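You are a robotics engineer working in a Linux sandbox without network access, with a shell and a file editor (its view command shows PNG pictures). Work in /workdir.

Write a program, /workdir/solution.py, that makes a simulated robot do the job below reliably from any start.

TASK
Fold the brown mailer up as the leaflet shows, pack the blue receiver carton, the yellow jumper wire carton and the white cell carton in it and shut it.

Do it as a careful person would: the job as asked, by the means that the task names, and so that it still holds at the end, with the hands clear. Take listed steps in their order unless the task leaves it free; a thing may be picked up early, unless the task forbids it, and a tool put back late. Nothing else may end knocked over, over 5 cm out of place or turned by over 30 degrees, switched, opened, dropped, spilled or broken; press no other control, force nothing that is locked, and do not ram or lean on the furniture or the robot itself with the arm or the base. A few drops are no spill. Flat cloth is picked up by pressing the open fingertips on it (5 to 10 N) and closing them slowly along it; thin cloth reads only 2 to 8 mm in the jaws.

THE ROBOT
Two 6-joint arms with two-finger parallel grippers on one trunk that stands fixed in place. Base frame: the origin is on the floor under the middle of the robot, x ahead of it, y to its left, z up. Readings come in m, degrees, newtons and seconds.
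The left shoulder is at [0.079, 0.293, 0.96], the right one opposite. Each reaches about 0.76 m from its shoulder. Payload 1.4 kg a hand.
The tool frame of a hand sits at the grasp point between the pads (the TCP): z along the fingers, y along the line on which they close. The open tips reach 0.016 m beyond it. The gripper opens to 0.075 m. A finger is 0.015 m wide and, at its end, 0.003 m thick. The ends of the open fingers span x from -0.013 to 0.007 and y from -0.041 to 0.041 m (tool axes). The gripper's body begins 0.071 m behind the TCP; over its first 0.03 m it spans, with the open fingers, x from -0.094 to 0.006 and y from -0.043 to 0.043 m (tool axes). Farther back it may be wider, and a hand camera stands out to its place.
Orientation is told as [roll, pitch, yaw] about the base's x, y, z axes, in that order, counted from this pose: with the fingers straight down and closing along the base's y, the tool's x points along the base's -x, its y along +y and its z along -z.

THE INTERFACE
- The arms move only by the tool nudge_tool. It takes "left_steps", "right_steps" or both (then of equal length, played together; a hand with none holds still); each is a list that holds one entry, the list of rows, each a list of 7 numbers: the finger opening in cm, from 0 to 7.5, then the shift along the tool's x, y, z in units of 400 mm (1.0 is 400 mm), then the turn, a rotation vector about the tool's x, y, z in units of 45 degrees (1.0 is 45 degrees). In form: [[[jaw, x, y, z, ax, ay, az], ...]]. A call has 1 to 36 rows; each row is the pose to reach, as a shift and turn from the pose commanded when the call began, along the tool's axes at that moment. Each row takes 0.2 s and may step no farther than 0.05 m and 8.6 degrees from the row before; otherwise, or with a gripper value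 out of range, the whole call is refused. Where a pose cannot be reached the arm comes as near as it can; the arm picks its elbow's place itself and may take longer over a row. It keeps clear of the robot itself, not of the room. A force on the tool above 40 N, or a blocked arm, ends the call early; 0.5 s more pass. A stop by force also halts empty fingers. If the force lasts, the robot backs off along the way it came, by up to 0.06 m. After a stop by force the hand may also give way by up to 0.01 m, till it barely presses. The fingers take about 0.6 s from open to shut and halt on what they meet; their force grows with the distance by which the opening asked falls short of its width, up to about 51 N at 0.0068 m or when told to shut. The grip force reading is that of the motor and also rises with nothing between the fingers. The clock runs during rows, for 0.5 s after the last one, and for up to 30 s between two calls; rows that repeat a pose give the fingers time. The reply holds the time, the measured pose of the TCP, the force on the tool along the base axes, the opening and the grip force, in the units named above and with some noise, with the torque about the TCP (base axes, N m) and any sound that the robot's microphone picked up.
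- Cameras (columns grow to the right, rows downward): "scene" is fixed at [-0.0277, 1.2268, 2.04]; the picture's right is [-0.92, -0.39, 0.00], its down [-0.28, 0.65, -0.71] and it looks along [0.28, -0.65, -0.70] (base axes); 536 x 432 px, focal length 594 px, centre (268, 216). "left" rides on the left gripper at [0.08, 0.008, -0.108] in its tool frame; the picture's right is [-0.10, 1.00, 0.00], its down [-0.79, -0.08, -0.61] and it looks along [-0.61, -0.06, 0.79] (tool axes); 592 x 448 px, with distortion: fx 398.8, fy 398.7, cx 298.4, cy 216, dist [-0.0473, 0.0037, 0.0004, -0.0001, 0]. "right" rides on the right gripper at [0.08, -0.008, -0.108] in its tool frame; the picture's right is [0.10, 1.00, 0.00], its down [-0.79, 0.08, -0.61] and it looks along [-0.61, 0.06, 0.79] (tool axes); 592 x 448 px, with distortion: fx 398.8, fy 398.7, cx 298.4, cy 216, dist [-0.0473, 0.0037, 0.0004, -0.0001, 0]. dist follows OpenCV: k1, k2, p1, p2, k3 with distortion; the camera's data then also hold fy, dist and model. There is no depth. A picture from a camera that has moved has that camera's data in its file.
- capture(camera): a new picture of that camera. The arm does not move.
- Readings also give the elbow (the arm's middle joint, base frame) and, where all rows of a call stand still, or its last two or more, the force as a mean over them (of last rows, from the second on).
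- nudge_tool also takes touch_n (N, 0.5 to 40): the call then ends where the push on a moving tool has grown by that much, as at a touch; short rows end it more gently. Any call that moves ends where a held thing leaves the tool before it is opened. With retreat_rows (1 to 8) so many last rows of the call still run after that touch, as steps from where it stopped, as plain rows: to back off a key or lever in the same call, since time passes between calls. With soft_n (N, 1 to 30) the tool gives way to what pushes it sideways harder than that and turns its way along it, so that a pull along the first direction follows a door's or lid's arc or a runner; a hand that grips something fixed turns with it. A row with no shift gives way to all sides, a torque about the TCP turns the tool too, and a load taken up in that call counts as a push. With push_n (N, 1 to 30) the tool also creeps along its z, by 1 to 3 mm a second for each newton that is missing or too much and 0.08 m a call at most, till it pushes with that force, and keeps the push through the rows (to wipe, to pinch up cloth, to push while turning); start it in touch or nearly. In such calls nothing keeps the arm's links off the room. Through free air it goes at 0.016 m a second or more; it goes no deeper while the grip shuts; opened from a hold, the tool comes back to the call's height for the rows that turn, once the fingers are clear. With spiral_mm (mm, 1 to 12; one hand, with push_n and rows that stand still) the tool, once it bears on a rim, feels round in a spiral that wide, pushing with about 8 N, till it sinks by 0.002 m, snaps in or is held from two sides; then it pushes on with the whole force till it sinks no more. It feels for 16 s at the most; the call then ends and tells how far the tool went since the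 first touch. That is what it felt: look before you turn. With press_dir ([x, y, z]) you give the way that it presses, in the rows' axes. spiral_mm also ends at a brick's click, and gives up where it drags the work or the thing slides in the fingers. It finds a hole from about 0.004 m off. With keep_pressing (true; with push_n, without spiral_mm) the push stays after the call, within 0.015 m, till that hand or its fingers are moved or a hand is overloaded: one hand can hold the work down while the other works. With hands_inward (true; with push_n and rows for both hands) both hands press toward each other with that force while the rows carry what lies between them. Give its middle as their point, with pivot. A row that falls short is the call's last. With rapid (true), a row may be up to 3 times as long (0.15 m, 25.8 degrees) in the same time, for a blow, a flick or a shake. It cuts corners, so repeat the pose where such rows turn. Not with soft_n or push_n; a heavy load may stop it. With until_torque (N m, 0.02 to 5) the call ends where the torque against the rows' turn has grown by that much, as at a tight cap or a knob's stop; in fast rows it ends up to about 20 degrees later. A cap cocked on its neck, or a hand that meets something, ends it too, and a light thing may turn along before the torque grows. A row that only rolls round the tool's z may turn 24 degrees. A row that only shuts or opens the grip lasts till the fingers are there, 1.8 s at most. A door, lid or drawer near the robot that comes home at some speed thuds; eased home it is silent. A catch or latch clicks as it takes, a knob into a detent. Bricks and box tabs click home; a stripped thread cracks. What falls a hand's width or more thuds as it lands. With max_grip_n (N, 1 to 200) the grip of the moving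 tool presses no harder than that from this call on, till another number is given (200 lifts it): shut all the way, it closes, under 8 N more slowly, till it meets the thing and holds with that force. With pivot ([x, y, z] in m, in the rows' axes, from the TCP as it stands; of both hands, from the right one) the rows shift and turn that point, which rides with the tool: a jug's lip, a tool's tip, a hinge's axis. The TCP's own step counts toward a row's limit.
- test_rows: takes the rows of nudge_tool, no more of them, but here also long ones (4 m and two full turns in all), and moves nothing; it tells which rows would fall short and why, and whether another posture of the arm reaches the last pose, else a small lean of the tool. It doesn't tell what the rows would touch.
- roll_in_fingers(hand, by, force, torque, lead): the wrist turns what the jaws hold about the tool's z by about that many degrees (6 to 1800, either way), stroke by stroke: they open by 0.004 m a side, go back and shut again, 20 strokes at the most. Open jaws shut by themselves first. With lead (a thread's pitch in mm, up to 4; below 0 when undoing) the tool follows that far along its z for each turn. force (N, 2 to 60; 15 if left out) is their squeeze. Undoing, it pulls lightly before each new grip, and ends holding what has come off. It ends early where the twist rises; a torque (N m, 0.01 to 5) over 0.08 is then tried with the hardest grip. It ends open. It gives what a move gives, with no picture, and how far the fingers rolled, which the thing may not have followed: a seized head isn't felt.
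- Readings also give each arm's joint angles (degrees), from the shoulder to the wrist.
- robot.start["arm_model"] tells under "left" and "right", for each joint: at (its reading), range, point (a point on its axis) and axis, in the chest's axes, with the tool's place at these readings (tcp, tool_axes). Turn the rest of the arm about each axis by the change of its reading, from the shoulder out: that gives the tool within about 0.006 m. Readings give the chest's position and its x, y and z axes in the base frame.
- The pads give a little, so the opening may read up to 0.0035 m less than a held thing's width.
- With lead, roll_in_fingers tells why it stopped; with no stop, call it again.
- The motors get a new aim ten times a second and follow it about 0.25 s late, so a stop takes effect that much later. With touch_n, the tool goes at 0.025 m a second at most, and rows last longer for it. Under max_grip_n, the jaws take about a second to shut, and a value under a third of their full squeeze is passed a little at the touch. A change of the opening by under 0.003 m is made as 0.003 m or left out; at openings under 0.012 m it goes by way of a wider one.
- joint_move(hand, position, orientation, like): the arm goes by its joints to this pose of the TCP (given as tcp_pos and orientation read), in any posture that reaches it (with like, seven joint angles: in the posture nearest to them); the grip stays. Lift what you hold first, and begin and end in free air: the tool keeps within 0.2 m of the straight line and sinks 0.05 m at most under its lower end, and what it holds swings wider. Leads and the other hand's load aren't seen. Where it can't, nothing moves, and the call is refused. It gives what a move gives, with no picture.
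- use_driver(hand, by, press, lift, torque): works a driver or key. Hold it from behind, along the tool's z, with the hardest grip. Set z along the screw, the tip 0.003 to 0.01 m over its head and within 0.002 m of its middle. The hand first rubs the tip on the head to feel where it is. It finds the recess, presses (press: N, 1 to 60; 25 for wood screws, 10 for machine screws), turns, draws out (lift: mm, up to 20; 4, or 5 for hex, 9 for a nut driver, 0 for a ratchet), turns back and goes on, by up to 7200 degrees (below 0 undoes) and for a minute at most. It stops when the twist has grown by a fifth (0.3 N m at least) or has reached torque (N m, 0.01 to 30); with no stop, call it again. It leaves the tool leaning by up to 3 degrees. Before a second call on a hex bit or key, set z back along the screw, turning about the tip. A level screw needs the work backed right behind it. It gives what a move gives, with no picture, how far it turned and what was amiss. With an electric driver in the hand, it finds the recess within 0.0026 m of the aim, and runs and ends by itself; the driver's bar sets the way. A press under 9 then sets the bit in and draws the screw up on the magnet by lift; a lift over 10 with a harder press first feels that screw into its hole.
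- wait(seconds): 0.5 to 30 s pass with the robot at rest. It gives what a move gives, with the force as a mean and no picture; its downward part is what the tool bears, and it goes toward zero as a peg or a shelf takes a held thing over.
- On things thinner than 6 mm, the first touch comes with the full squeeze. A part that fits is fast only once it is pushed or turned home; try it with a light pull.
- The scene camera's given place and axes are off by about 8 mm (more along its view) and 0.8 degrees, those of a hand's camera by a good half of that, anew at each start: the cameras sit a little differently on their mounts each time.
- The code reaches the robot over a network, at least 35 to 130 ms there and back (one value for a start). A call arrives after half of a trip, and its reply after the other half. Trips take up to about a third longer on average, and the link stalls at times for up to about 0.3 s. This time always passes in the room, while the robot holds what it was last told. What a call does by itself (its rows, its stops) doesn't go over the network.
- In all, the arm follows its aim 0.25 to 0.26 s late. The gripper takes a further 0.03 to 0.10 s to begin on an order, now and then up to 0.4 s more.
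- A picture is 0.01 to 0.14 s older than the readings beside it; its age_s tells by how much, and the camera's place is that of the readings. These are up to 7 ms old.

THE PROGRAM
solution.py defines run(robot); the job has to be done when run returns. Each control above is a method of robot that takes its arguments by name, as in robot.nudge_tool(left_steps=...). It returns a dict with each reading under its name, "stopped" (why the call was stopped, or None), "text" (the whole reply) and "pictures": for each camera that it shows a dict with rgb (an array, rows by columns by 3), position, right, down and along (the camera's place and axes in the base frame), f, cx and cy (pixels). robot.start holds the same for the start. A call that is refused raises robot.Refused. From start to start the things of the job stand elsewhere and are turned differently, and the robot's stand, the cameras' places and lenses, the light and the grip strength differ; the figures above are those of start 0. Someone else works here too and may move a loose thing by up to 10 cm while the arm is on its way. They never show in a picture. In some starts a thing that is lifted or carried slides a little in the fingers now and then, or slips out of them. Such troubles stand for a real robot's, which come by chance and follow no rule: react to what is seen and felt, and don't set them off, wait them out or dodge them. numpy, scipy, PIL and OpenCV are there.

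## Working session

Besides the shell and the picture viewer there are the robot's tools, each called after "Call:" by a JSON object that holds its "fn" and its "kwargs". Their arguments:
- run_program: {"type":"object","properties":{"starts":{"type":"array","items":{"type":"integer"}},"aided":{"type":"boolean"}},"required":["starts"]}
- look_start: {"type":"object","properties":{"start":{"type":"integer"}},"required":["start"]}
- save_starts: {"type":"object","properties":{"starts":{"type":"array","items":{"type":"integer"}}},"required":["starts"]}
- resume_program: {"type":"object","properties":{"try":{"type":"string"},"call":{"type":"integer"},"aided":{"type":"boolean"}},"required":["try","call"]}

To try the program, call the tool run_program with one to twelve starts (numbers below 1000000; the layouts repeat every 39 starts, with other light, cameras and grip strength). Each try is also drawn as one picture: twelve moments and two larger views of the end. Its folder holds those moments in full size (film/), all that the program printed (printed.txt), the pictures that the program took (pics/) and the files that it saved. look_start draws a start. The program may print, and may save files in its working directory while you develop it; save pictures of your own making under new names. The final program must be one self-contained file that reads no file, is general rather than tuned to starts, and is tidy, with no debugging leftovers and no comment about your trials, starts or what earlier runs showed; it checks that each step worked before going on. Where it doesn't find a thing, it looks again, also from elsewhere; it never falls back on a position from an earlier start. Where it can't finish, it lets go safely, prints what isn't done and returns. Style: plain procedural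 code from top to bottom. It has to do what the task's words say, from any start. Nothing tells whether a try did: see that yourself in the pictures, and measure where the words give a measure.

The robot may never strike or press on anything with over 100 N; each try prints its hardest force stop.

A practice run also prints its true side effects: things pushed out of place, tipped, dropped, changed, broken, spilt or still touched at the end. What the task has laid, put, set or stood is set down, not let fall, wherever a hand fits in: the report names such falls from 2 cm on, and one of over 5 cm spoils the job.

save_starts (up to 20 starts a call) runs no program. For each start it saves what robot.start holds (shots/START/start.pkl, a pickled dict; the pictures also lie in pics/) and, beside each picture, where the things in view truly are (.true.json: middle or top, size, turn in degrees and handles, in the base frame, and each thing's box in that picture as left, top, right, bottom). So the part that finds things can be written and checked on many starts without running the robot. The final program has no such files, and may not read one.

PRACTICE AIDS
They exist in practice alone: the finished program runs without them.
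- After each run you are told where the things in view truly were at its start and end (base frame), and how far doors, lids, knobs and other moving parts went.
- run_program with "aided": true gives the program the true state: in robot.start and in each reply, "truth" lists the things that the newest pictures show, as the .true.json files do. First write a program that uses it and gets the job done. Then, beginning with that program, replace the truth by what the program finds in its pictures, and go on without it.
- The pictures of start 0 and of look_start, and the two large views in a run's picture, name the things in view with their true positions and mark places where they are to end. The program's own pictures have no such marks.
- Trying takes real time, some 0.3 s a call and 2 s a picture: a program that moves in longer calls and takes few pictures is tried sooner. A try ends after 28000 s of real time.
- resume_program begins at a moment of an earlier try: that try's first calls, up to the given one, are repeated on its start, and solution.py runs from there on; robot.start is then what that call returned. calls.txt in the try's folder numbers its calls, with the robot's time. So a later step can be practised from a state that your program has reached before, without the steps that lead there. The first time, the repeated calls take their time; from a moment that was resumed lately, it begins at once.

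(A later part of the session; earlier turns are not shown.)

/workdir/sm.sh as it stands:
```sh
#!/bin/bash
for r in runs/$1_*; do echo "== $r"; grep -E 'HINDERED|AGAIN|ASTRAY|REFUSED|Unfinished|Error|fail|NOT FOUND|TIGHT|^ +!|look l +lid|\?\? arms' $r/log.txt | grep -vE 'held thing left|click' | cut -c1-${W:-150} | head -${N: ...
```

Call:
{"fn": "run_program", "kwargs": {"starts": [210,211,212,216,217,218,219,221], "aided": true}}

```text
start 210: the program ran to its end; ended at 1634 s after 735 calls; force stops 0; side effects: none; picture: runs/113_start210/film.png
truly, at the start (base frame, m): brown mailer middle [0.421, 0.1, 0.741], turned -114.0 degrees; blue receiver carton middle [0.51, -0.243, 0.748], turned 113.0 degrees; brown mailer inside top [0.425, 0.099, 0.743], turned -114.0 degrees; yellow jumper wire carton middle [0.36, -0.244, 0.748], turned 133.0 degrees; white cell carton middle [0.453, -0.159, 0.749], turned 177.0 degrees; brown mailer front wall middle [0.343, 0.134, 0.741], turned to 0.0 degrees (shut 90.0, open 0.0); brown mailer right front ear middle [0.3, 0.032, 0.741], turned to -0.0 degrees (shut 90.0, open 0.0); brown mailer left front ear middle [0.389, 0.236, 0.741], turned to -0.0 degrees (shut 90.0, open 0.0); brown mailer right outer wall middle [0.372, -0.012, 0.741], turned to -0.0 degrees (shut 90.0, open 0.0); brown mailer right wall top middle [0.359, -0.044, 0.741], turned to 0.0 degrees (shut 90.0, open 0.0); brown mailer left outer wall middle [0.47, 0.213, 0.741], turned to -0.0 degrees (shut 90.0, open 0.0); brown mailer back wall middle [0.5, 0.066, 0.741], turned to -0.0 degrees (shut 90.0, open 0.0); brown mailer right inner wall middle [0.345, -0.075, 0.741], turned to 0.0 degrees (shut 90.0, open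 0.0); brown mailer right back ear middle [0.454, -0.035, 0.741], turned to 0.0 degrees (shut 90.0, open 0.0); brown mailer left wall top middle [0.484, 0.245, 0.741], turned to 0.0 degrees (shut 90.0, open 0.0); brown mailer left back ear middle [0.543, 0.169, 0.741], turned to 0.0 degrees (shut 90.0, open 0.0)
truly, at the end (base frame, m): brown mailer middle [0.438, 0.15, 0.741], turned -88.0 degrees; brown mailer left wall top middle [0.435, 0.238, 0.804], turned to 92.8 degrees (shut 90.0, open 0.0); brown mailer left outer wall middle [0.435, 0.241, 0.773], turned to 89.6 degrees (shut 90.0, open 0.0); brown mailer left lid wing middle [0.437, 0.229, 0.779], turned to 91.5 degrees (shut 90.0, open 0.0); brown mailer front wall middle [0.384, 0.148, 0.773], turned to 89.4 degrees (shut 90.0, open 0.0); brown mailer tuck flap middle [0.387, 0.148, 0.772], turned to 88.1 degrees (shut 90.0, open 0.0); brown mailer lid middle [0.438, 0.15, 0.802], turned to 91.4 degrees (shut 90.0, open 0.0); brown mailer back wall middle [0.491, 0.152, 0.773], turned to 91.0 degrees (shut 90.0, open 0.0); brown mailer right wall top middle [0.441, 0.062, 0.805], turned to 81.4 degrees (shut 90.0, open 0.0); brown mailer right inner wall middle [0.441, 0.066, 0.775], turned to 97.9 degrees (shut 90.0, open 0.0); brown mailer right outer wall middle [0.441, 0.059, 0.773], turned to 89.6 degrees (shut 90.0, open 0.0); top left desk drawer middle [0.001, -0.506, 0.618], slid to 0.0 (shut 0.0, open 0.33)
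truly, parts that move: brown mailer front wall turns from 90 (shut) to 0 (open) degrees: 0 at the start, 0 to 136.7 on the way, 89.4 at the end; brown mailer right front ear turns from 90 (shut) to 0 (open) degrees: -0 at the start, -3.9 to 145.8 on the way, 89.5 at the end; brown mailer left front ear turns from 90 (shut) to 0 (open) degrees: -0 at the start, -3.9 to 151 on the way, 89.5 at the end; brown mailer right outer wall turns from 90 (shut) to 0 (open) degrees: -0 at the start, -0 to 90.4 on the way, 89.6 at the end; brown mailer right wall top turns from 90 (shut) to 0 (open) degrees: 0 at the start, -0.1 to 98 on the way, 81.4 at the end; brown mailer left outer wall turns from 90 (shut) to 0 (open) degrees: -0 at the start, -0 to 90.4 on the way, 89.6 at the end; brown mailer back wall turns from 90 (shut) to 0 (open) degrees: -0 at the start, -0 to 146.8 on the way, 91 at the end; brown mailer right inner wall turns from 90 (shut) to 0 (open) degrees: 0 at the start, 0 to 110.8 on the way, 97.9 at the end

start 211: the program ran to its end; ended at 1738 s after 793 calls; force stops 0; side effects: none; picture: runs/113_start211/film.png
truly, at the start (base frame, m): brown mailer middle [0.453, 0.102, 0.741], turned -12.0 degrees; blue receiver carton middle [0.434, -0.113, 0.748], turned 30.0 degrees; brown mailer inside top [0.454, 0.106, 0.743], turned -12.0 degrees; yellow jumper wire carton middle [0.551, -0.148, 0.748], turned 18.0 degrees; white cell carton middle [0.302, -0.062, 0.749], turned 143.0 degrees; brown mailer left outer wall middle [0.334, 0.128, 0.741], turned to -0.0 degrees (shut 90.0, open 0.0); brown mailer left wall top middle [0.3, 0.135, 0.741], turned to -0.0 degrees (shut 90.0, open 0.0); brown mailer left front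 ear middle [0.327, 0.043, 0.741], turned to -0.0 degrees (shut 90.0, open 0.0); brown mailer left inner wall middle [0.266, 0.142, 0.741], turned to -0.0 degrees (shut 90.0, open 0.0); brown mailer left back ear middle [0.362, 0.207, 0.741], turned to 0.0 degrees (shut 90.0, open 0.0); brown mailer front wall middle [0.435, 0.018, 0.741], turned to 0.0 degrees (shut 90.0, open 0.0); brown mailer back wall middle [0.472, 0.185, 0.741], turned to -0.0 degrees (shut 90.0, open 0.0); brown mailer left lid wing middle [0.389, 0.289, 0.741], turned to 0.0 degrees (shut 90.0, open 0.0); brown mailer lid middle [0.489, 0.267, 0.741], turned to -0.0 degrees (shut 90.0, open 0.0); brown mailer right front ear middle [0.544, -0.004, 0.741], turned to -0.0 degrees (shut 90.0, open 0.0); brown mailer right outer wall middle [0.573, 0.076, 0.741], turned to -0.0 degrees (shut 90.0, open 0.0)
truly, at the end (base frame, m): brown mailer middle [0.439, 0.151, 0.741], turned -88.0 degrees; brown mailer left wall top middle [0.436, 0.239, 0.804], turned to 92.9 degrees (shut 90.0, open 0.0); brown mailer left outer wall middle [0.436, 0.242, 0.773], turned to 89.6 degrees (shut 90.0, open 0.0); brown mailer left lid wing middle [0.438, 0.23, 0.779], turned to 91.3 degrees (shut 90.0, open 0.0); brown mailer left inner wall middle [0.436, 0.235, 0.773], turned to 86.5 degrees (shut 90.0, open 0.0); brown mailer front wall middle [0.385, 0.149, 0.773], turned to 89.4 degrees (shut 90.0, open 0.0); brown mailer tuck flap middle [0.388, 0.149, 0.772], turned to 88.1 degrees (shut 90.0, open 0.0); brown mailer lid middle [0.44, 0.151, 0.802], turned to 91.4 degrees (shut 90.0, open 0.0); steel parts dish middle [0.13, -0.62, 0.781], turned 180.0 degrees; brown mailer back wall middle [0.493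, 0.153, 0.773], turned to 91.0 degrees (shut 90.0, open 0.0); brown mailer right wall top middle [0.442, 0.063, 0.804], turned to 93.0 degrees (shut 90.0, open 0.0); brown mailer right inner wall middle [0.442, 0.067, 0.773], turned to 86.4 degrees (shut 90.0, open 0.0); brown mailer right outer wall middle [0.443, 0.06, 0.773], turned to 89.6 degrees (shut 90.0, open 0.0); top left desk drawer middle [0.001, -0.406, 0.618], slid to 0.0 (shut 0.0, open 0.33)
truly, parts that move: brown mailer left outer wall turns from 90 (shut) to 0 (open) degrees: -0 at the start, -0 to 90.4 on the way, 89.6 at the end; brown mailer left wall top turns from 90 (shut) to 0 (open) degrees: -0 at the start, -0 to 98.6 on the way, 92.9 at the end; brown mailer left front ear turns from 90 (shut) to 0 (open) degrees: -0 at the start, -6.2 to 149.2 on the way, 89.5 at the end; brown mailer left inner wall turns from 90 (shut) to 0 (open) degrees: -0 at the start, -0 to 108.4 on the way, 86.5 at the end; brown mailer left back ear turns from 90 (shut) to 0 (open) degrees: 0 at the start, -27.9 to 149.5 on the way, 89.5 at the end; brown mailer front wall turns from 90 (shut) to 0 (open) degrees: 0 at the start, 0 to 137.9 on the way, 89.4 at the end; brown mailer back wall turns from 90 (shut) to 0 (open) degrees: -0 at the start, -0 to 147 on the way, 91 at the end; brown mailer left lid wing turns from 90 (shut) to 0 (open) degrees: 0 at the start, -0.4 to 152.7 on the way, 91.3 at the end

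start 212: the program ran to its end; ended at 1702 s after 784 calls; force stops 0; side effects: none; picture: runs/113_start212/film.png
truly, at the start (base frame, m): brown mailer middle [0.371, 0.094, 0.741], turned -28.0 degrees; blue receiver carton middle [0.306, -0.109, 0.748], turned -163.0 degrees; brown mailer inside top [0.373, 0.097, 0.743], turned -28.0 degrees; yellow jumper wire carton middle [0.63, -0.095, 0.748], turned 175.0 degrees; white cell carton middle [0.508, -0.099, 0.749], turned 155.0 degrees; brown mailer left outer wall middle [0.263, 0.152, 0.741], turned to -0.0 degrees (shut 90.0, open 0.0); brown mailer left front ear middle [0.233, 0.072, 0.741], turned to -0.0 degrees (shut 90.0, open 0.0); brown mailer front wall middle [0.331, 0.019, 0.741], turned to 0.0 degrees (shut 90.0, open 0.0); brown mailer left wall top middle [0.232, 0.168, 0.741], turned to -0.0 degrees (shut 90.0, open 0.0); brown mailer left back ear middle [0.313, 0.22, 0.741], turned to 0.0 degrees (shut 90.0, open 0.0); brown mailer back wall middle [0.411, 0.169, 0.741], turned to -0.0 degrees (shut 90.0, open 0.0); brown mailer left inner wall middle [0.202, 0.184, 0.741], turned to -0.0 degrees (shut 90.0, open 0.0); brown mailer right outer wall middle [0.479, 0.036, 0.741], turned to -0.0 degrees (shut 90.0, open 0.0); brown mailer right front ear middle [0.429, -0.033, 0.741], turned to -0.0 degrees (shut 90.0, open 0.0); brown mailer left lid wing middle [0.36, 0.292, 0.741], turned to 0.0 degrees (shut 90.0, open 0.0); brown mailer lid middle [0.451, 0.243, 0.741], turned to -0.0 degrees (shut 90.0, open 0.0)
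truly, at the end (base frame, m): brown mailer left wall top middle [0.438, 0.234, 0.804], turned to 92.0 degrees (shut 90.0, open 0.0); brown mailer left outer wall middle [0.438, 0.237, 0.773], turned to 89.6 degrees (shut 90.0, open 0.0); brown mailer left lid wing middle [0.44, 0.225, 0.779], turned to 91.7 degrees (shut 90.0, open 0.0); brown mailer front wall middle [0.385, 0.145, 0.773], turned to 89.4 degrees (shut 90.0, open 0.0); brown mailer tuck flap middle [0.388, 0.146, 0.772], turned to 88.2 degrees (shut 90.0, open 0.0); brown mailer lid middle [0.439, 0.146, 0.802], turned to 91.4 degrees (shut 90.0, open 0.0); brown mailer back wall middle [0.492, 0.146, 0.773], turned to 91.0 degrees (shut 90.0, open 0.0); brown mailer right wall top middle [0.44, 0.058, 0.804], turned to 93.1 degrees (shut 90.0, open 0.0); brown mailer right lid wing middle [0.441, 0.068, 0.779], turned to 93.3 degrees (shut 90.0, open 0.0); steel parts dish middle [0.08, -0.67, 0.781], turned 180.0 degrees; brown mailer right inner wall middle [0.44, 0.062, 0.773], turned to 86.2 degrees (shut 90.0, open 0.0); nut middle [0.1, -0.688, 0.778], turned -170.0 degrees; brown mailer right outer wall middle [0.44, 0.055, 0.773], turned to 89.6 degrees (shut 90.0, open 0.0)
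truly, parts that move: brown mailer left outer wall turns from 90 (shut) to 0 (open) degrees: -0 at the start, -0 to 90.4 on the way, 89.6 at the end; brown mailer left front ear turns from 90 (shut) to 0 (open) degrees: -0 at the start, -7.7 to 146.4 on the way, 89.5 at the end; brown mailer front wall turns from 90 (shut) to 0 (open) degrees: 0 at the start, 0 to 138.7 on the way, 89.4 at the end; brown mailer left wall top turns from 90 (shut) to 0 (open) degrees: -0 at the start, -0 to 98.7 on the way, 92 at the end; brown mailer left back ear turns from 90 (shut) to 0 (open) degrees: 0 at the start, -28 to 151.7 on the way, 89.5 at the end; brown mailer back wall turns from 90 (shut) to 0 (open) degrees: -0 at the start, -0 to 147.1 on the way, 91 at the end; brown mailer left inner wall turns from 90 (shut) to 0 (open) degrees: -0 at the start, -0 to 109.8 on the way, 87.4 at the end; brown mailer right outer wall turns from 90 (shut) to 0 (open) degrees: -0 at the start, -0.1 to 90.4 on the way, 89.6 at the end

start 216: the program ran to its end; ended at 1960 s after 929 calls; force stops 2, the hardest at 40 N; side effects: none; picture: runs/113_start216/film.png
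truly, at the start (base frame, m): brown mailer middle [0.405, 0.147, 0.741], turned -102.0 degrees; blue receiver carton middle [0.476, -0.077, 0.748], turned -8.0 degrees; brown mailer inside top [0.409, 0.146, 0.743], turned -102.0 degrees; yellow jumper wire carton middle [0.603, -0.146, 0.748], turned -170.0 degrees; white cell carton middle [0.695, -0.034, 0.749], turned -34.0 degrees; brown mailer front wall middle [0.321, 0.165, 0.741], turned to -0.0 degrees (shut 90.0, open 0.0); brown mailer left front ear middle [0.345, 0.273, 0.741], turned to -0.0 degrees (shut 90.0, open 0.0); brown mailer right front ear middle [0.3, 0.056, 0.741], turned to -0.0 degrees (shut 90.0, open 0.0); brown mailer left outer wall middle [0.43, 0.267, 0.741], turned to -0.0 degrees (shut 90.0, open 0.0); brown mailer back wall middle [0.489, 0.13, 0.741], turned to -0.0 degrees (shut 90.0, open 0.0); brown mailer right outer wall middle [0.38, 0.027, 0.741], turned to -0.0 degrees (shut 90.0, open 0.0); brown mailer left wall top middle [0.437, 0.301, 0.741], turned to 0.0 degrees (shut 90.0, open 0.0); brown mailer right wall top middle [0.373, -0.007, 0.741], turned to 0.0 degrees (shut 90.0, open 0.0); brown mailer left back ear middle [0.51, 0.239, 0.741], turned to 0.0 degrees (shut 90.0, open 0.0); brown mailer right back ear middle [0.464, 0.021, 0.741], turned to 0.0 degrees (shut 90.0, open 0.0); brown mailer left inner wall middle [0.444, 0.335, 0.741], turned to 0.0 degrees (shut 90.0, open 0.0)
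truly, at the end (base frame, m): brown mailer middle [0.419, 0.114, 0.741], turned -90.0 degrees; blue receiver carton middle [0.42, 0.153, 0.751], turned -88.0 degrees; brown mailer inside top [0.423, 0.114, 0.743], turned -90.0 degrees; yellow jumper wire carton middle [0.424, 0.058, 0.751], turned 91.0 degrees; white cell carton middle [0.682, -0.051, 0.765], turned -48.0 degrees; brown mailer right wall top middle [0.42, 0.027, 0.805], turned to 86.7 degrees (shut 90.0, open 0.0); brown mailer right lid wing middle [0.476, 0.012, 0.857], turned to -1.4 degrees (shut 90.0, open 0.0); brown mailer lid middle [0.475, 0.115, 0.857], turned to -0.9 degrees (shut 90.0, open 0.0); brown mailer tuck flap middle [0.477, 0.115, 0.937], turned to 0.3 degrees (shut 90.0, open 0.0); brown mailer right front ear middle [0.389, 0.027, 0.772], turned to 89.5 degrees (shut 90.0, open 0.0); brown mailer right inner wall middle [0.42, 0.03, 0.774], turned to 92.6 degrees (shut 90.0, open 0.0); brown mailer right outer wall middle [0.42, 0.023, 0.773], turned to 89.6 degrees (shut 90.0, open 0.0); brown mailer front wall middle [0.365, 0.114, 0.773], turned to 89.4 degrees (shut 90.0, open 0.0); brown mailer back wall middle [0.473, 0.115, 0.773], turned to 89.5 degrees (shut 90.0, open 0.0); brown mailer left wall top middle [0.418, 0.202, 0.804], turned to 90.8 degrees (shut 90.0, open 0.0); brown mailer left lid wing middle [0.474, 0.218, 0.857], turned to 0.0 degrees (shut 90.0, open 0.0)
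truly, parts that move: brown mailer front wall turns from 90 (shut) to 0 (open) degrees: -0 at the start, -0 to 137.6 on the way, 89.4 at the end; brown mailer left front ear turns from 90 (shut) to 0 (open) degrees: -0 at the start, -5.6 to 153.8 on the way, 89.5 at the end; brown mailer right front ear turns from 90 (shut) to 0 (open) degrees: -0 at the start, -5.6 to 151.1 on the way, 89.5 at the end; brown mailer left outer wall turns from 90 (shut) to 0 (open) degrees: -0 at the start, -0.1 to 90.4 on the way, 89.6 at the end; brown mailer back wall turns from 90 (shut) to 0 (open) degrees: -0 at the start, -0.1 to 147.9 on the way, 89.5 at the end; brown mailer right outer wall turns from 90 (shut) to 0 (open) degrees: -0 at the start, -0 to 90.4 on the way, 89.6 at the end; brown mailer left wall top turns from 90 (shut) to 0 (open) degrees: 0 at the start, -0.1 to 99.4 on the way, 90.8 at the end; brown mailer right wall top turns from 90 (shut) to 0 (open) degrees: 0 at the start, -0.1 to 98.6 on the way, 86.7 at the end

start 217: the program ran to its end; ended at 1164 s after 497 calls; force stops 0; side effects: none; picture: runs/113_start217/film.png
truly, at the start (base frame, m): brown mailer middle [0.376, 0.183, 0.741], turned -97.0 degrees; blue receiver carton middle [0.588, -0.065, 0.748], turned 168.0 degrees; brown mailer inside top [0.38, 0.182, 0.743], turned -97.0 degrees; yellow jumper wire carton middle [0.331, -0.19, 0.748], turned 135.0 degrees; white cell carton middle [0.516, -0.095, 0.749], turned 149.0 degrees; brown mailer front wall middle [0.291, 0.193, 0.741], turned to 0.0 degrees (shut 90.0, open 0.0); brown mailer left front ear middle [0.306, 0.304, 0.741], turned to -0.0 degrees (shut 90.0, open 0.0); brown mailer left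 outer wall middle [0.391, 0.304, 0.741], turned to -0.0 degrees (shut 90.0, open 0.0); brown mailer back wall middle [0.461, 0.172, 0.741], turned to -0.0 degrees (shut 90.0, open 0.0); brown mailer right front ear middle [0.279, 0.083, 0.741], turned to -0.0 degrees (shut 90.0, open 0.0); brown mailer right outer wall middle [0.361, 0.061, 0.741], turned to -0.0 degrees (shut 90.0, open 0.0); brown mailer left wall top middle [0.395, 0.339, 0.741], turned to 0.0 degrees (shut 90.0, open 0.0); brown mailer right inner wall middle [0.352, -0.007, 0.741], turned to 0.0 degrees (shut 90.0, open 0.0); brown mailer left back ear middle [0.473, 0.283, 0.741], turned to 0.0 degrees (shut 90.0, open 0.0); brown mailer left inner wall middle [0.399, 0.373, 0.741], turned to 0.0 degrees (shut 90.0, open 0.0); brown mailer right back ear middle [0.446, 0.062, 0.741], turned to 0.0 degrees (shut 90.0, open 0.0)
truly, at the end (base frame, m): brown mailer middle [0.412, 0.069, 0.741], turned -90.0 degrees; blue receiver carton middle [0.62, -0.128, 0.748], turned 161.0 degrees; brown mailer inside top [0.416, 0.069, 0.743], turned -90.0 degrees; yellow jumper wire carton middle [0.331, -0.19, 0.748], turned 135.0 degrees; brown mailer right wall top middle [0.411, -0.019, 0.805], turned to 85.3 degrees (shut 90.0, open 0.0); brown mailer lid middle [0.467, 0.069, 0.857], turned to -0.3 degrees (shut 90.0, open 0.0); brown mailer tuck flap middle [0.468, 0.069, 0.937], turned to 0.2 degrees (shut 90.0, open 0.0); brown mailer right lid wing middle [0.467, -0.034, 0.857], turned to 0.1 degrees (shut 90.0, open 0.0); brown mailer right front ear middle [0.381, -0.019, 0.772], turned to 89.5 degrees (shut 90.0, open 0.0); brown mailer right inner wall middle [0.411, -0.015, 0.774],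 turned to 94.0 degrees (shut 90.0, open 0.0); brown mailer front wall middle [0.357, 0.069, 0.773], turned to 89.6 degrees (shut 90.0, open 0.0); brown mailer right outer wall middle [0.411, -0.022, 0.773], turned to 89.6 degrees (shut 90.0, open 0.0); brown mailer back wall middle [0.466, 0.069, 0.773], turned to 89.4 degrees (shut 90.0, open 0.0); brown mailer left wall top middle [0.412, 0.157, 0.805], turned to 90.1 degrees (shut 90.0, open 0.0); brown mailer left lid wing middle [0.468, 0.171, 0.857], turned to -0.9 degrees (shut 90.0, open 0.0); brown mailer left inner wall middle [0.412, 0.153, 0.774], turned to 89.2 degrees (shut 90.0, open 0.0)
truly, parts that move: brown mailer front wall turns from 90 (shut) to 0 (open) degrees: 0 at the start, 0 to 138.1 on the way, 89.6 at the end; brown mailer left front ear turns from 90 (shut) to 0 (open) degrees: -0 at the start, -6.5 to 153.9 on the way, 89.5 at the end; brown mailer left outer wall turns from 90 (shut) to 0 (open) degrees: -0 at the start, -0 to 90.4 on the way, 89.6 at the end; brown mailer back wall turns from 90 (shut) to 0 (open) degrees: -0 at the start, -0 to 148.9 on the way, 89.4 at the end; brown mailer right front ear turns from 90 (shut) to 0 (open) degrees: -0 at the start, -1.2 to 149.8 on the way, 89.5 at the end; brown mailer right outer wall turns from 90 (shut) to 0 (open) degrees: -0 at the start, -0 to 90.4 on the way, 89.6 at the end; brown mailer left wall top turns from 90 (shut) to 0 (open) degrees: 0 at the start, 0 to 99.1 on the way, 90.1 at the end; brown mailer right inner wall turns from 90 (shut) to 0 (open) degrees: 0 at the start, 0 to 98.9 on the way, 94 at the end

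start 218: the program ran to its end; ended at 16 s after 16 calls; force stops 0; side effects: none; picture: runs/113_start218/film.png
truly, at the start (base frame, m): brown mailer middle [0.333, 0.169, 0.741], turned -124.0 degrees; blue receiver carton middle [0.285, -0.104, 0.748], turned -149.0 degrees; brown mailer inside top [0.336, 0.167, 0.743], turned -124.0 degrees; yellow jumper wire carton middle [0.588, -0.089, 0.748], turned 57.0 degrees; white cell carton middle [0.399, -0.126, 0.749], turned -55.0 degrees; brown mailer right outer wall middle [0.265, 0.068, 0.741], turned to -0.0 degrees (shut 90.0, open 0.0); brown mailer front wall middle [0.262, 0.217, 0.741], turned to 0.0 degrees (shut 90.0, open 0.0); brown mailer back wall middle [0.404, 0.122, 0.741], turned to -0.0 degrees (shut 90.0, open 0.0); brown mailer right front ear middle [0.201, 0.124, 0.741], turned to -0.0 degrees (shut 90.0, open 0.0); brown mailer right back ear middle [0.341, 0.03, 0.741], turned to 0.0 degrees (shut 90.0, open 0.0); brown mailer right wall top middle [0.245, 0.039, 0.741], turned to 0.0 degrees (shut 90.0, open 0.0); brown mailer right inner wall middle [0.226, 0.01, 0.741], turned to 0.0 degrees (shut 90.0, open 0.0); brown mailer right lid wing middle [0.417, -0.011, 0.741], turned to 0.0 degrees (shut 90.0, open 0.0); brown mailer left outer wall middle [0.402, 0.271, 0.741], turned to -0.0 degrees (shut 90.0, open 0.0); brown mailer left front ear middle [0.325, 0.309, 0.741], turned to -0.0 degrees (shut 90.0, open 0.0); brown mailer left back ear middle [0.465, 0.215, 0.741], turned to 0.0 degrees (shut 90.0, open 0.0)
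truly, at the end (base frame, m): brown mailer middle [0.333, 0.169, 0.741], turned -124.0 degrees; blue receiver carton middle [0.285, -0.104, 0.748], turned -149.0 degrees; brown mailer inside top [0.336, 0.167, 0.743], turned -124.0 degrees; yellow jumper wire carton middle [0.588, -0.089, 0.748], turned 57.0 degrees; white cell carton middle [0.399, -0.126, 0.749], turned -55.0 degrees; brown mailer front wall middle [0.262, 0.217, 0.741], turned to 0.0 degrees (shut 90.0, open 0.0); brown mailer right front ear middle [0.201, 0.124, 0.741], turned to -0.0 degrees (shut 90.0, open 0.0); brown mailer left front ear middle [0.325, 0.309, 0.741], turned to -0.0 degrees (shut 90.0, open 0.0); brown mailer right outer wall middle [0.265, 0.068, 0.741], turned to -0.0 degrees (shut 90.0, open 0.0); brown mailer left outer wall middle [0.402, 0.271, 0.741], turned to -0.0 degrees (shut 90.0, open 0.0); brown mailer right wall top middle [0.245, 0.039, 0.741], turned to 0.0 degrees (shut 90.0, open 0.0); brown mailer left wall top middle [0.421, 0.3, 0.741], turned to 0.0 degrees (shut 90.0, open 0.0); brown mailer back wall middle [0.404, 0.122, 0.741], turned to -0.0 degrees (shut 90.0, open 0.0); brown mailer right inner wall middle [0.226, 0.01, 0.741], turned to 0.0 degrees (shut 90.0, open 0.0); brown mailer right back ear middle [0.341, 0.03, 0.741], turned to 0.0 degrees (shut 90.0, open 0.0); brown mailer left inner wall middle [0.44, 0.328, 0.741], turned to 0.0 degrees (shut 90.0, open 0.0)
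truly, parts that move: brown mailer right outer wall turns from 90 (shut) to 0 (open) degrees: -0 at the start, -0 to -0 on the way, -0 at the end; brown mailer front wall turns from 90 (shut) to 0 (open) degrees: 0 at the start, 0 to 0 on the way, 0 at the end; brown mailer back wall turns from 90 (shut) to 0 (open) degrees: -0 at the start, -0 to -0 on the way, -0 at the end; brown mailer right front ear turns from 90 (shut) to 0 (open) degrees: -0 at the start, -0 to -0 on the way, -0 at the end; brown mailer right back ear turns from 90 (shut) to 0 (open) degrees: 0 at the start, 0 to 0 on the way, 0 at the end; brown mailer right wall top turns from 90 (shut) to 0 (open) degrees: 0 at the start, 0 to 0 on the way, 0 at the end; brown mailer right inner wall turns from 90 (shut) to 0 (open) degrees: 0 at the start, 0 to 0 on the way, 0 at the end; brown mailer right lid wing turns from 90 (shut) to 0 (open) degrees: 0 at the start, 0 to 0 on the way, 0 at the end

start 219: the program ran to its end; ended at 1702 s after 795 calls; force stops 0; side effects: none; picture: runs/113_start219/film.png
truly, at the start (base frame, m): brown mailer middle [0.397, 0.077, 0.741], turned -102.0 degrees; blue receiver carton middle [0.347, -0.183, 0.748], turned -75.0 degrees; brown mailer inside top [0.401, 0.076, 0.743], turned -102.0 degrees; yellow jumper wire carton middle [0.495, -0.159, 0.748], turned -31.0 degrees; white cell carton middle [0.592, -0.132, 0.749], turned -133.0 degrees; brown mailer right inner wall middle [0.358, -0.11, 0.741], turned to 0.0 degrees (shut 90.0, open 0.0); brown mailer right wall top middle [0.365, -0.077, 0.741], turned to 0.0 degrees (shut 90.0, open 0.0); brown mailer right outer wall middle [0.372, -0.043, 0.741], turned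 to -0.0 degrees (shut 90.0, open 0.0); brown mailer right back ear middle [0.457, -0.049, 0.741], turned to 0.0 degrees (shut 90.0, open 0.0); brown mailer front wall middle [0.314, 0.095, 0.741], turned to -0.0 degrees (shut 90.0, open 0.0); brown mailer right front ear middle [0.292, -0.014, 0.741], turned to -0.0 degrees (shut 90.0, open 0.0); brown mailer right lid wing middle [0.542, -0.058, 0.741], turned to 0.0 degrees (shut 90.0, open 0.0); brown mailer left front ear middle [0.338, 0.203, 0.741], turned to -0.0 degrees (shut 90.0, open 0.0); brown mailer left outer wall middle [0.423, 0.197, 0.741], turned to -0.0 degrees (shut 90.0, open 0.0); brown mailer back wall middle [0.481, 0.06, 0.741], turned to -0.0 degrees (shut 90.0, open 0.0); brown mailer left wall top middle [0.43, 0.231, 0.741], turned to 0.0 degrees (shut 90.0, open 0.0)
truly, at the end (base frame, m): brown mailer left wall top middle [0.438, 0.237, 0.805], turned to 84.8 degrees (shut 90.0, open 0.0); brown mailer left outer wall middle [0.438, 0.24, 0.773], turned to 89.6 degrees (shut 90.0, open 0.0); brown mailer left lid wing middle [0.439, 0.229, 0.779], turned to 89.3 degrees (shut 90.0, open 0.0); brown mailer left inner wall middle [0.438, 0.233, 0.774], turned to 94.5 degrees (shut 90.0, open 0.0); brown mailer front wall middle [0.385, 0.148, 0.773], turned to 89.4 degrees (shut 90.0, open 0.0); brown mailer tuck flap middle [0.388, 0.148, 0.772], turned to 88.2 degrees (shut 90.0, open 0.0); brown mailer lid middle [0.44, 0.149, 0.802], turned to 91.4 degrees (shut 90.0, open 0.0); steel parts dish middle [0.18, -0.62, 0.781], turned 180.0 degrees; brown mailer back wall middle [0.493, 0.15, 0.773], turned to 91.0 degrees (shut 90.0, open 0.0); brown mailer right wall top middle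 [0.441, 0.061, 0.805], turned to 80.7 degrees (shut 90.0, open 0.0); brown mailer right inner wall middle [0.441, 0.065, 0.775], turned to 98.5 degrees (shut 90.0, open 0.0); top left desk drawer middle [0.051, -0.406, 0.618], slid to 0.0 (shut 0.0, open 0.33); brown mailer right outer wall middle [0.441, 0.058, 0.773], turned to 89.6 degrees (shut 90.0, open 0.0)
truly, parts that move: brown mailer right inner wall turns from 90 (shut) to 0 (open) degrees: 0 at the start, 0 to 110.1 on the way, 98.5 at the end; brown mailer right wall top turns from 90 (shut) to 0 (open) degrees: 0 at the start, -0.1 to 98.1 on the way, 80.7 at the end; brown mailer right outer wall turns from 90 (shut) to 0 (open) degrees: -0 at the start, -0 to 90.4 on the way, 89.6 at the end; brown mailer right back ear turns from 90 (shut) to 0 (open) degrees: 0 at the start, -25.9 to 154.1 on the way, 89.5 at the end; brown mailer front wall turns from 90 (shut) to 0 (open) degrees: -0 at the start, -0 to 137.3 on the way, 89.4 at the end; brown mailer right front ear turns from 90 (shut) to 0 (open) degrees: -0 at the start, -1.1 to 149.5 on the way, 89.5 at the end; brown mailer right lid wing turns from 90 (shut) to 0 (open) degrees: 0 at the start, -0.7 to 152.2 on the way, 90.8 at the end; brown mailer left front ear turns from 90 (shut) to 0 (open) degrees: -0 at the start, -4.9 to 147.6 on the way, 89.5 at the end

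start 221: the program ran to its end; ended at 2012 s after 928 calls; force stops 0; side effects: none; picture: runs/113_start221/film.png
truly, at the start (base frame, m): brown mailer middle [0.362, 0.183, 0.741], turned -62.0 degrees; blue receiver carton middle [0.549, -0.139, 0.748], turned -88.0 degrees; brown mailer inside top [0.366, 0.185, 0.743], turned -62.0 degrees; yellow jumper wire carton middle [0.331, -0.04, 0.748], turned 100.0 degrees; white cell carton middle [0.395, -0.124, 0.749], turned 104.0 degrees; brown mailer right front ear middle [0.341, 0.045, 0.741], turned to -0.0 degrees (shut 90.0, open 0.0); brown mailer front wall middle [0.287, 0.143, 0.741], turned to 0.0 degrees (shut 90.0, open 0.0); brown mailer right inner wall middle [0.453, 0.015, 0.741], turned to 0.0 degrees (shut 90.0, open 0.0); brown mailer left front ear middle [0.235, 0.241, 0.741], turned to -0.0 degrees (shut 90.0, open 0.0); brown mailer right wall top middle [0.437, 0.045, 0.741], turned to 0.0 degrees (shut 90.0, open 0.0); brown mailer left outer wall middle [0.304, 0.291, 0.741], turned to -0.0 degrees (shut 90.0, open 0.0); brown mailer right outer wall middle [0.42, 0.075, 0.741], turned to -0.0 degrees (shut 90.0, open 0.0); brown mailer back wall middle [0.437, 0.224, 0.741], turned to -0.0 degrees (shut 90.0, open 0.0); brown mailer left wall top middle [0.287, 0.322, 0.741], turned to 0.0 degrees (shut 90.0, open 0.0); brown mailer left back ear middle [0.383, 0.321, 0.741], turned to 0.0 degrees (shut 90.0, open 0.0); brown mailer left inner wall middle [0.271, 0.352, 0.741], turned to 0.0 degrees (shut 90.0, open 0.0)
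truly, at the end (base frame, m): brown mailer left wall top middle [0.437, 0.237, 0.804], turned to 92.9 degrees (shut 90.0, open 0.0); brown mailer left outer wall middle [0.437, 0.241, 0.773], turned to 89.6 degrees (shut 90.0, open 0.0); brown mailer left lid wing middle [0.439, 0.229, 0.779], turned to 91.8 degrees (shut 90.0, open 0.0); brown mailer front wall middle [0.385, 0.149, 0.773], turned to 89.4 degrees (shut 90.0, open 0.0); brown mailer tuck flap middle [0.388, 0.149, 0.772], turned to 88.2 degrees (shut 90.0, open 0.0); brown mailer lid middle [0.44, 0.15, 0.802], turned to 91.4 degrees (shut 90.0, open 0.0); brown mailer back wall middle [0.493, 0.151, 0.773], turned to 91.0 degrees (shut 90.0, open 0.0); brown mailer right wall top middle [0.441, 0.062, 0.804], turned to 93.1 degrees (shut 90.0, open 0.0); brown mailer right inner wall middle [0.441, 0.066, 0.773], turned to 86.3 degrees (shut 90.0, open 0.0); brown mailer right outer wall middle [0.442, 0.059, 0.773], turned to 89.6 degrees (shut 90.0, open 0.0); steel parts dish middle [0.08, -0.67, 0.781], turned 180.0 degrees
truly, parts that move: brown mailer right front ear turns from 90 (shut) to 0 (open) degrees: -0 at the start, -7.7 to 145.4 on the way, 89.5 at the end; brown mailer front wall turns from 90 (shut) to 0 (open) degrees: 0 at the start, 0 to 138.6 on the way, 89.4 at the end; brown mailer right inner wall turns from 90 (shut) to 0 (open) degrees: 0 at the start, -0.1 to 98.6 on the way, 86.3 at the end; brown mailer left front ear turns from 90 (shut) to 0 (open) degrees: -0 at the start, -7.7 to 148 on the way, 89.5 at the end; brown mailer right wall top turns from 90 (shut) to 0 (open) degrees: 0 at the start, 0 to 98.4 on the way, 93.1 at the end; brown mailer left outer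 wall turns from 90 (shut) to 0 (open) degrees: -0 at the start, -0 to 90.4 on the way, 89.6 at the end; brown mailer right outer wall turns from 90 (shut) to 0 (open) degrees: -0 at the start, -0 to 90.4 on the way, 89.6 at the end; brown mailer back wall turns from 90 (shut) to 0 (open) degrees: -0 at the start, -0 to 147.4 on the way, 91 at the end
```

```bash
cd /workdir; ./sm.sh 113
```

```text
== runs/113_start210
look l  lid=96/91 tuck=83/88 err [ 1.7 -2.7] -0.1 moved [ 0. -0.]
blue [ 1. 49.] -178 0.751 0 |yellow [  3. -48.] -179 0.75|white [ 3. -2.] -179 0.752 0|CK parked 735
== runs/113_start211
look l  lid=96/91 tuck=83/88 err [ 0.4 -1.3] 0.3 moved [ 0. -0.]
blue [-2. 46.] 3 0.751 0 est|yellow [  0. -48.] 2 0.751 0|white [ 1. -3.] -178 0.752 0|CK parked 793
== runs/113_start212
look l  lid=95/91 tuck=87/88 err [ 3.5 -2.7] 0.0 moved [ 0. -2.]
blue [ 1. 48.] -179 0.751 0 |yellow [  4. -50.] 179 0.751|white [ 3. -6.] -178 0.752 0|CK parked 784
== runs/113_start216
  ! 632 stopped in row 6 (right hand): the force on the tool passed its limit at 40 N (the readings are from after the stop); the commanded pose is no
HINDERED pack stopped in row 6 (right hand): the force on the tool passed its limit at 40 N (the readings are from after the stop); the commanded pose
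  ! 663 stopped in row 6 (right hand): the force on the tool passed its limit at 40 N (the readings are from after the stop); the commanded pose is no
HINDERED pack stopped in row 6 (right hand): the force on the tool passed its limit at 40 N (the readings are from after the stop); the commanded pose
TIGHT way right 1 0.002
  ! 743 stopped in row 3 (right hand): the arm was blocked; the commanded pose is now the measured one stopped in row 3 (right hand): the arm was bloc
HINDERED pack stopped in row 3 (right hand): the arm was blocked; the commanded pose is now the measured one
TIGHT way right 1 0.003
  ! 804 stopped in row 3 (right hand): the arm was blocked (hand on something outside); the commanded pose is now the measured one stopped in row 3 (r
HINDERED pack stopped in row 3 (right hand): the arm was blocked (hand on something outside); the commanded pose is now the measured one
TIGHT way right 1 0.006
    raise Unfinished(f"the {name} carton is out of reach")
<run_path>.Unfinished: the white carton is out of reach
fail bw=90 fw=89 lwt=91 ld=-1 rbe=90 rfe=90 riw=93 rlwg=-1 row=90 rwt=87 | [0.419, 0.114, 0.741] -90.0 t0
yellow [  2. -55.] 179 0.751|blue [ 1. 39.] 2 0.751 0 est|yellow [  4. -57.] -179 0.75|CK left 457
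== runs/113_start217
ValueError: matmul: Input operand 0 does not have enough dimensions (has 0, gufunc core with signature (n?,k),(k,m?)->(n?,m?) requires 1)
fail bw=89 fw=90 liw=89 llwg=-1 lwt=90 rbe=90 rfe=90 riw=94 row=90 rwt=85 | [0.412, 0.069, 0.741] -90.0 t0
CK left 460
== runs/113_start218
  ! 9  left hand out of reach, approached as far as the arm can: row 14 (row 14: the arm would meet the robot's body; short by 0.007 m and 4.0 degrees
fail  | [0.333, 0.169, 0.741] -124.0 t0
== runs/113_start219
ASTRAY right [-0.3 -0.1  0.   2.6  0.4 -1.3]
look l  lid=95/91 tuck=83/88 err [ 0.6 -1.7] -0.2 moved [ 1. -0.]
blue [-4. 44.] -1 0.751 0 es|yellow [  2. -50.] 1 0.751 0|white [ 3. -5.] 2 0.752 0 es|CK parked 795
== runs/113_start221
look l  lid=96/91 tuck=83/88 err [ 2.5 -3.2] 0.1 moved [ 1. -3.]
blue [ 3. 43.] -1 0.751 0 es|yellow [  5. -51.] -178 0.75|white [-2. -7.] -180 0.752 0|CK parked 928
```

```bash
cd /workdir && tail -22 runs/113_start218/log.txt | cut -c1-250; echo; sed -n '/CK left/,$p' runs/113_start217/log.txt | cut -c1-170 | grep -v '\^'; echo;  sed -n '/CK left/,$p' runs/113_start216/log.txt | grep -vE '^(  fit|  carton|    (blue|yellow)|carton (blue|yellow) \[0.4|down|HINDERED)' | cut -c1-130 | sed -n 14,75p
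```

```text
search 0.5397607684135437
  ! 9  left hand out of reach, approached as far as the arm can: row 14 (row 14: the arm would meet the robot's body; short by 0.007 m and 4.0 degrees)
vel
    follow(hand, joint_path(hand, arms[hand]["q"], pose), 0.25, jaw, rest)
    ~~~~~~^^^^^^^^^^^^^^^^^^^^^^^^^^^^^^^^^^^^^^^^^^^^^^^^^^^^^^^^^^^^^^^^
  File "solution.py", line 366, in follow
    go(hand, *path, speed=speed, jaw=jaw, rest=rest)
    ~~^^^^^^^^^^^^^^^^^^^^^^^^^^^^^^^^^^^^^^^^^^^^^^
  File "solution.py", line 305, in go
    move({hand: list(poses)}, speed, jaw, rest)
    ~~~~^^^^^^^^^^^^^^^^^^^^^^^^^^^^^^^^^^^^^^^
  File "solution.py", line 2359, in move
    _move(paths,speed,jaw,rest,**o)
    ~~~~~^^^^^^^^^^^^^^^^^^^^^^^^^^
  File "solution.py", line 301, in move
    send({hand: rows + rows[-1:] * (count - len(rows)) for hand, rows in aims.items()}, **options)
    ~~~~^^^^^^^^^^^^^^^^^^^^^^^^^^^^^^^^^^^^^^^^^^^^^^^^^^^^^^^^^^^^^^^^^^^^^^^^^^^^^^^^^^^^^^^^^^
  File "solution.py", line 221, in send
    raise Hindered(trouble)
<run_path>.Hindered: a pose was out of reach

fail  | [0.333, 0.169, 0.741] -124.0 t0

CK left 460
  fit 0.87
look l   err [ 1.2 -0.1] -0.1 moved [-4.  1.]
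  fit 0.96
look r   err [-1.1  0.1] 0.4 moved [-3.  0.]
  carton blue 0.84
carton blue [ 0.626 -0.124  0.736] err [1.6 0.5] -0.4
  fit 0.96
look r   err [-1.3  0. ] 0.4 moved [-0. -0.]
Traceback (most recent call last):
  File "solution.py", line 2414, in stages
    globals()['stage_'+s](); checkpoint(s)
  File "solution.py", line 1978, in pack
    fetch(left)
  File "solution.py", line 1939, in fetch
    return pick(name)
  File "solution.py", line 1841, in pick
    travel_round("right", shifted(grasp_of(name) @ GRIP, 0.09 * Z), 0.075)
ValueError: matmul: Input operand 0 does not have enough dimensions (has 0, gufunc core with signature (n?,k),(k,m?)->(n?,m?) requires 1)

fail bw=89 fw=90 liw=89 llwg=-1 lwt=90 rbe=90 rfe=90 riw=94 row=90 rwt=85 | [0.412, 0.069, 0.741] -90.0 t0

touch -4.9
carton yellow [ 0.523 -0.147  0.74 ] err [-2.6 -3.2] -0.3
look r   err [-2.2  0.7] 0.2 moved [-1.  1.]
carton yellow [ 0.525 -0.141  0.736] err [-0.7  2.3] -0.3
  ?? right stop 0 is -3 mm under the table
touch -2.7
picked yellow 0.0376
touch -3.1
    r at [  3.4 -35.    6.9] goal [  8.  -29.    7.5] dq [-0.2  2.6  0.7 -1.4  0.3  0.4] F [-2.4, -1.8, 6.6]
look r   err [-1.5  0.2] 0.0 moved [ 1. -1.]
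look r   err [-0.9  0.4] -0.3 moved [1. 1.]
plan [('white', array([ 0.515 , -0.1501]))]
drag white [ 0.6978 -0.0349  0.7624] [ 0.5255 -0.1452  0.7599]
touch -3.6
carton white [ 0.69 -0.04  0.74] err [-8.9 -5.7] 7.7
look r   err [-1.6  1.3] -0.1 moved [-1.  1.]
plan [('white', array([ 0.515 , -0.1501]))]
drag white [ 0.6986 -0.0358  0.7624] [ 0.5255 -0.1452  0.7599]
touch -3.9
  ! 632 stopped in row 6 (right hand): the force on the tool passed its limit at 40 N (the readings are from after the stop); the 
look l   err [-0.  -1.8] -0.9 moved [ 2. -3.]
look r   err [-1.4  1. ] -0.2 moved [-2.  3.]
plan [('white', array([ 0.515 , -0.1501]))]
drag white [ 0.6986 -0.0358  0.7624] [ 0.5255 -0.1452  0.7599]
touch -3.7
  ! 663 stopped in row 6 (right hand): the force on the tool passed its limit at 40 N (the readings are from after the stop); the 
look l   err [ 0.3 -2. ] -0.9 moved [ 2. -3.]
look r   err [-1.5  1.3] -0.2 moved [-2.  3.]
plan [('white', array([ 0.515 , -0.1501]))]
drag white [ 0.6986 -0.0358  0.7624] [ 0.5255 -0.1452  0.7599]
touch -3.5
carton white [0.404 0.118 0.74 ] err [-280.8  169.4] 47.7
look r   err [-1.5  1.2] -0.1 moved [ 0. -0.]
plan [('white', array([ 0.395 , -0.1301]))]
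look l   err [0.8 0.2] -0.1 moved [ 0. -3.]
drag white [0.4076 0.1276 0.7608] [ 0.4011 -0.123   0.7588]
TIGHT way right 1 0.002
  ! 743 stopped in row 3 (right hand): the arm was blocked; the commanded pose is now the measured one stopped in row 3 (right han
look l   err [ 1.5 -0.6] -0.4 moved [18. 13.]
look l   err [ 4.4 -0.1] -0.5 moved [5. 1.]
look r   err [-1.5  1.4] 0.0 moved [-6.  1.]
plan [('white', array([ 0.395 , -0.1301]))]
look l   err [ 1.  -0.1] -0.3 moved [ 2. -2.]
drag white [0.4076 0.1276 0.7608] [ 0.4011 -0.123   0.7588]
TIGHT way right 1 0.003
  ! 804 stopped in row 3 (right hand): the arm was blocked (hand on something outside); the commanded pose is now the measured one
look l   err [ 1.7 -0.2] -0.1 moved [ 8. 32.]
look l   err [ 4.3 -0.1] -0.5 moved [ 4. -1.]
look r   err [-1.9  0.9] 0.0 moved [-6.  1.]
plan [('white', array([ 0.395 , -0.1301]))]
look l   err [1.1 0.2] -0.2 moved [5. 0.]
drag white [0.4076 0.1276 0.7608] [ 0.4011 -0.123   0.7588]
TIGHT way right 1 0.006
touch -19.8
carton white [ 0.185 -0.254  0.74 ] err [-500.1 -202.1] 7.7
look l   err [ 3.4 -1. ] -0.3 moved [ 4. 41.]
look r   err [2. 1.] -0.0 moved [-1.  2.]
plan [('white', array([ 0.375 , -0.1501]))]
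Traceback (most recent call last):
  File "solution.py", line 2414, in stages
    globals()['stage_'+s](); checkpoint(s)
    ~~~~~~~~~~~~~~~~~~~~~^^
```

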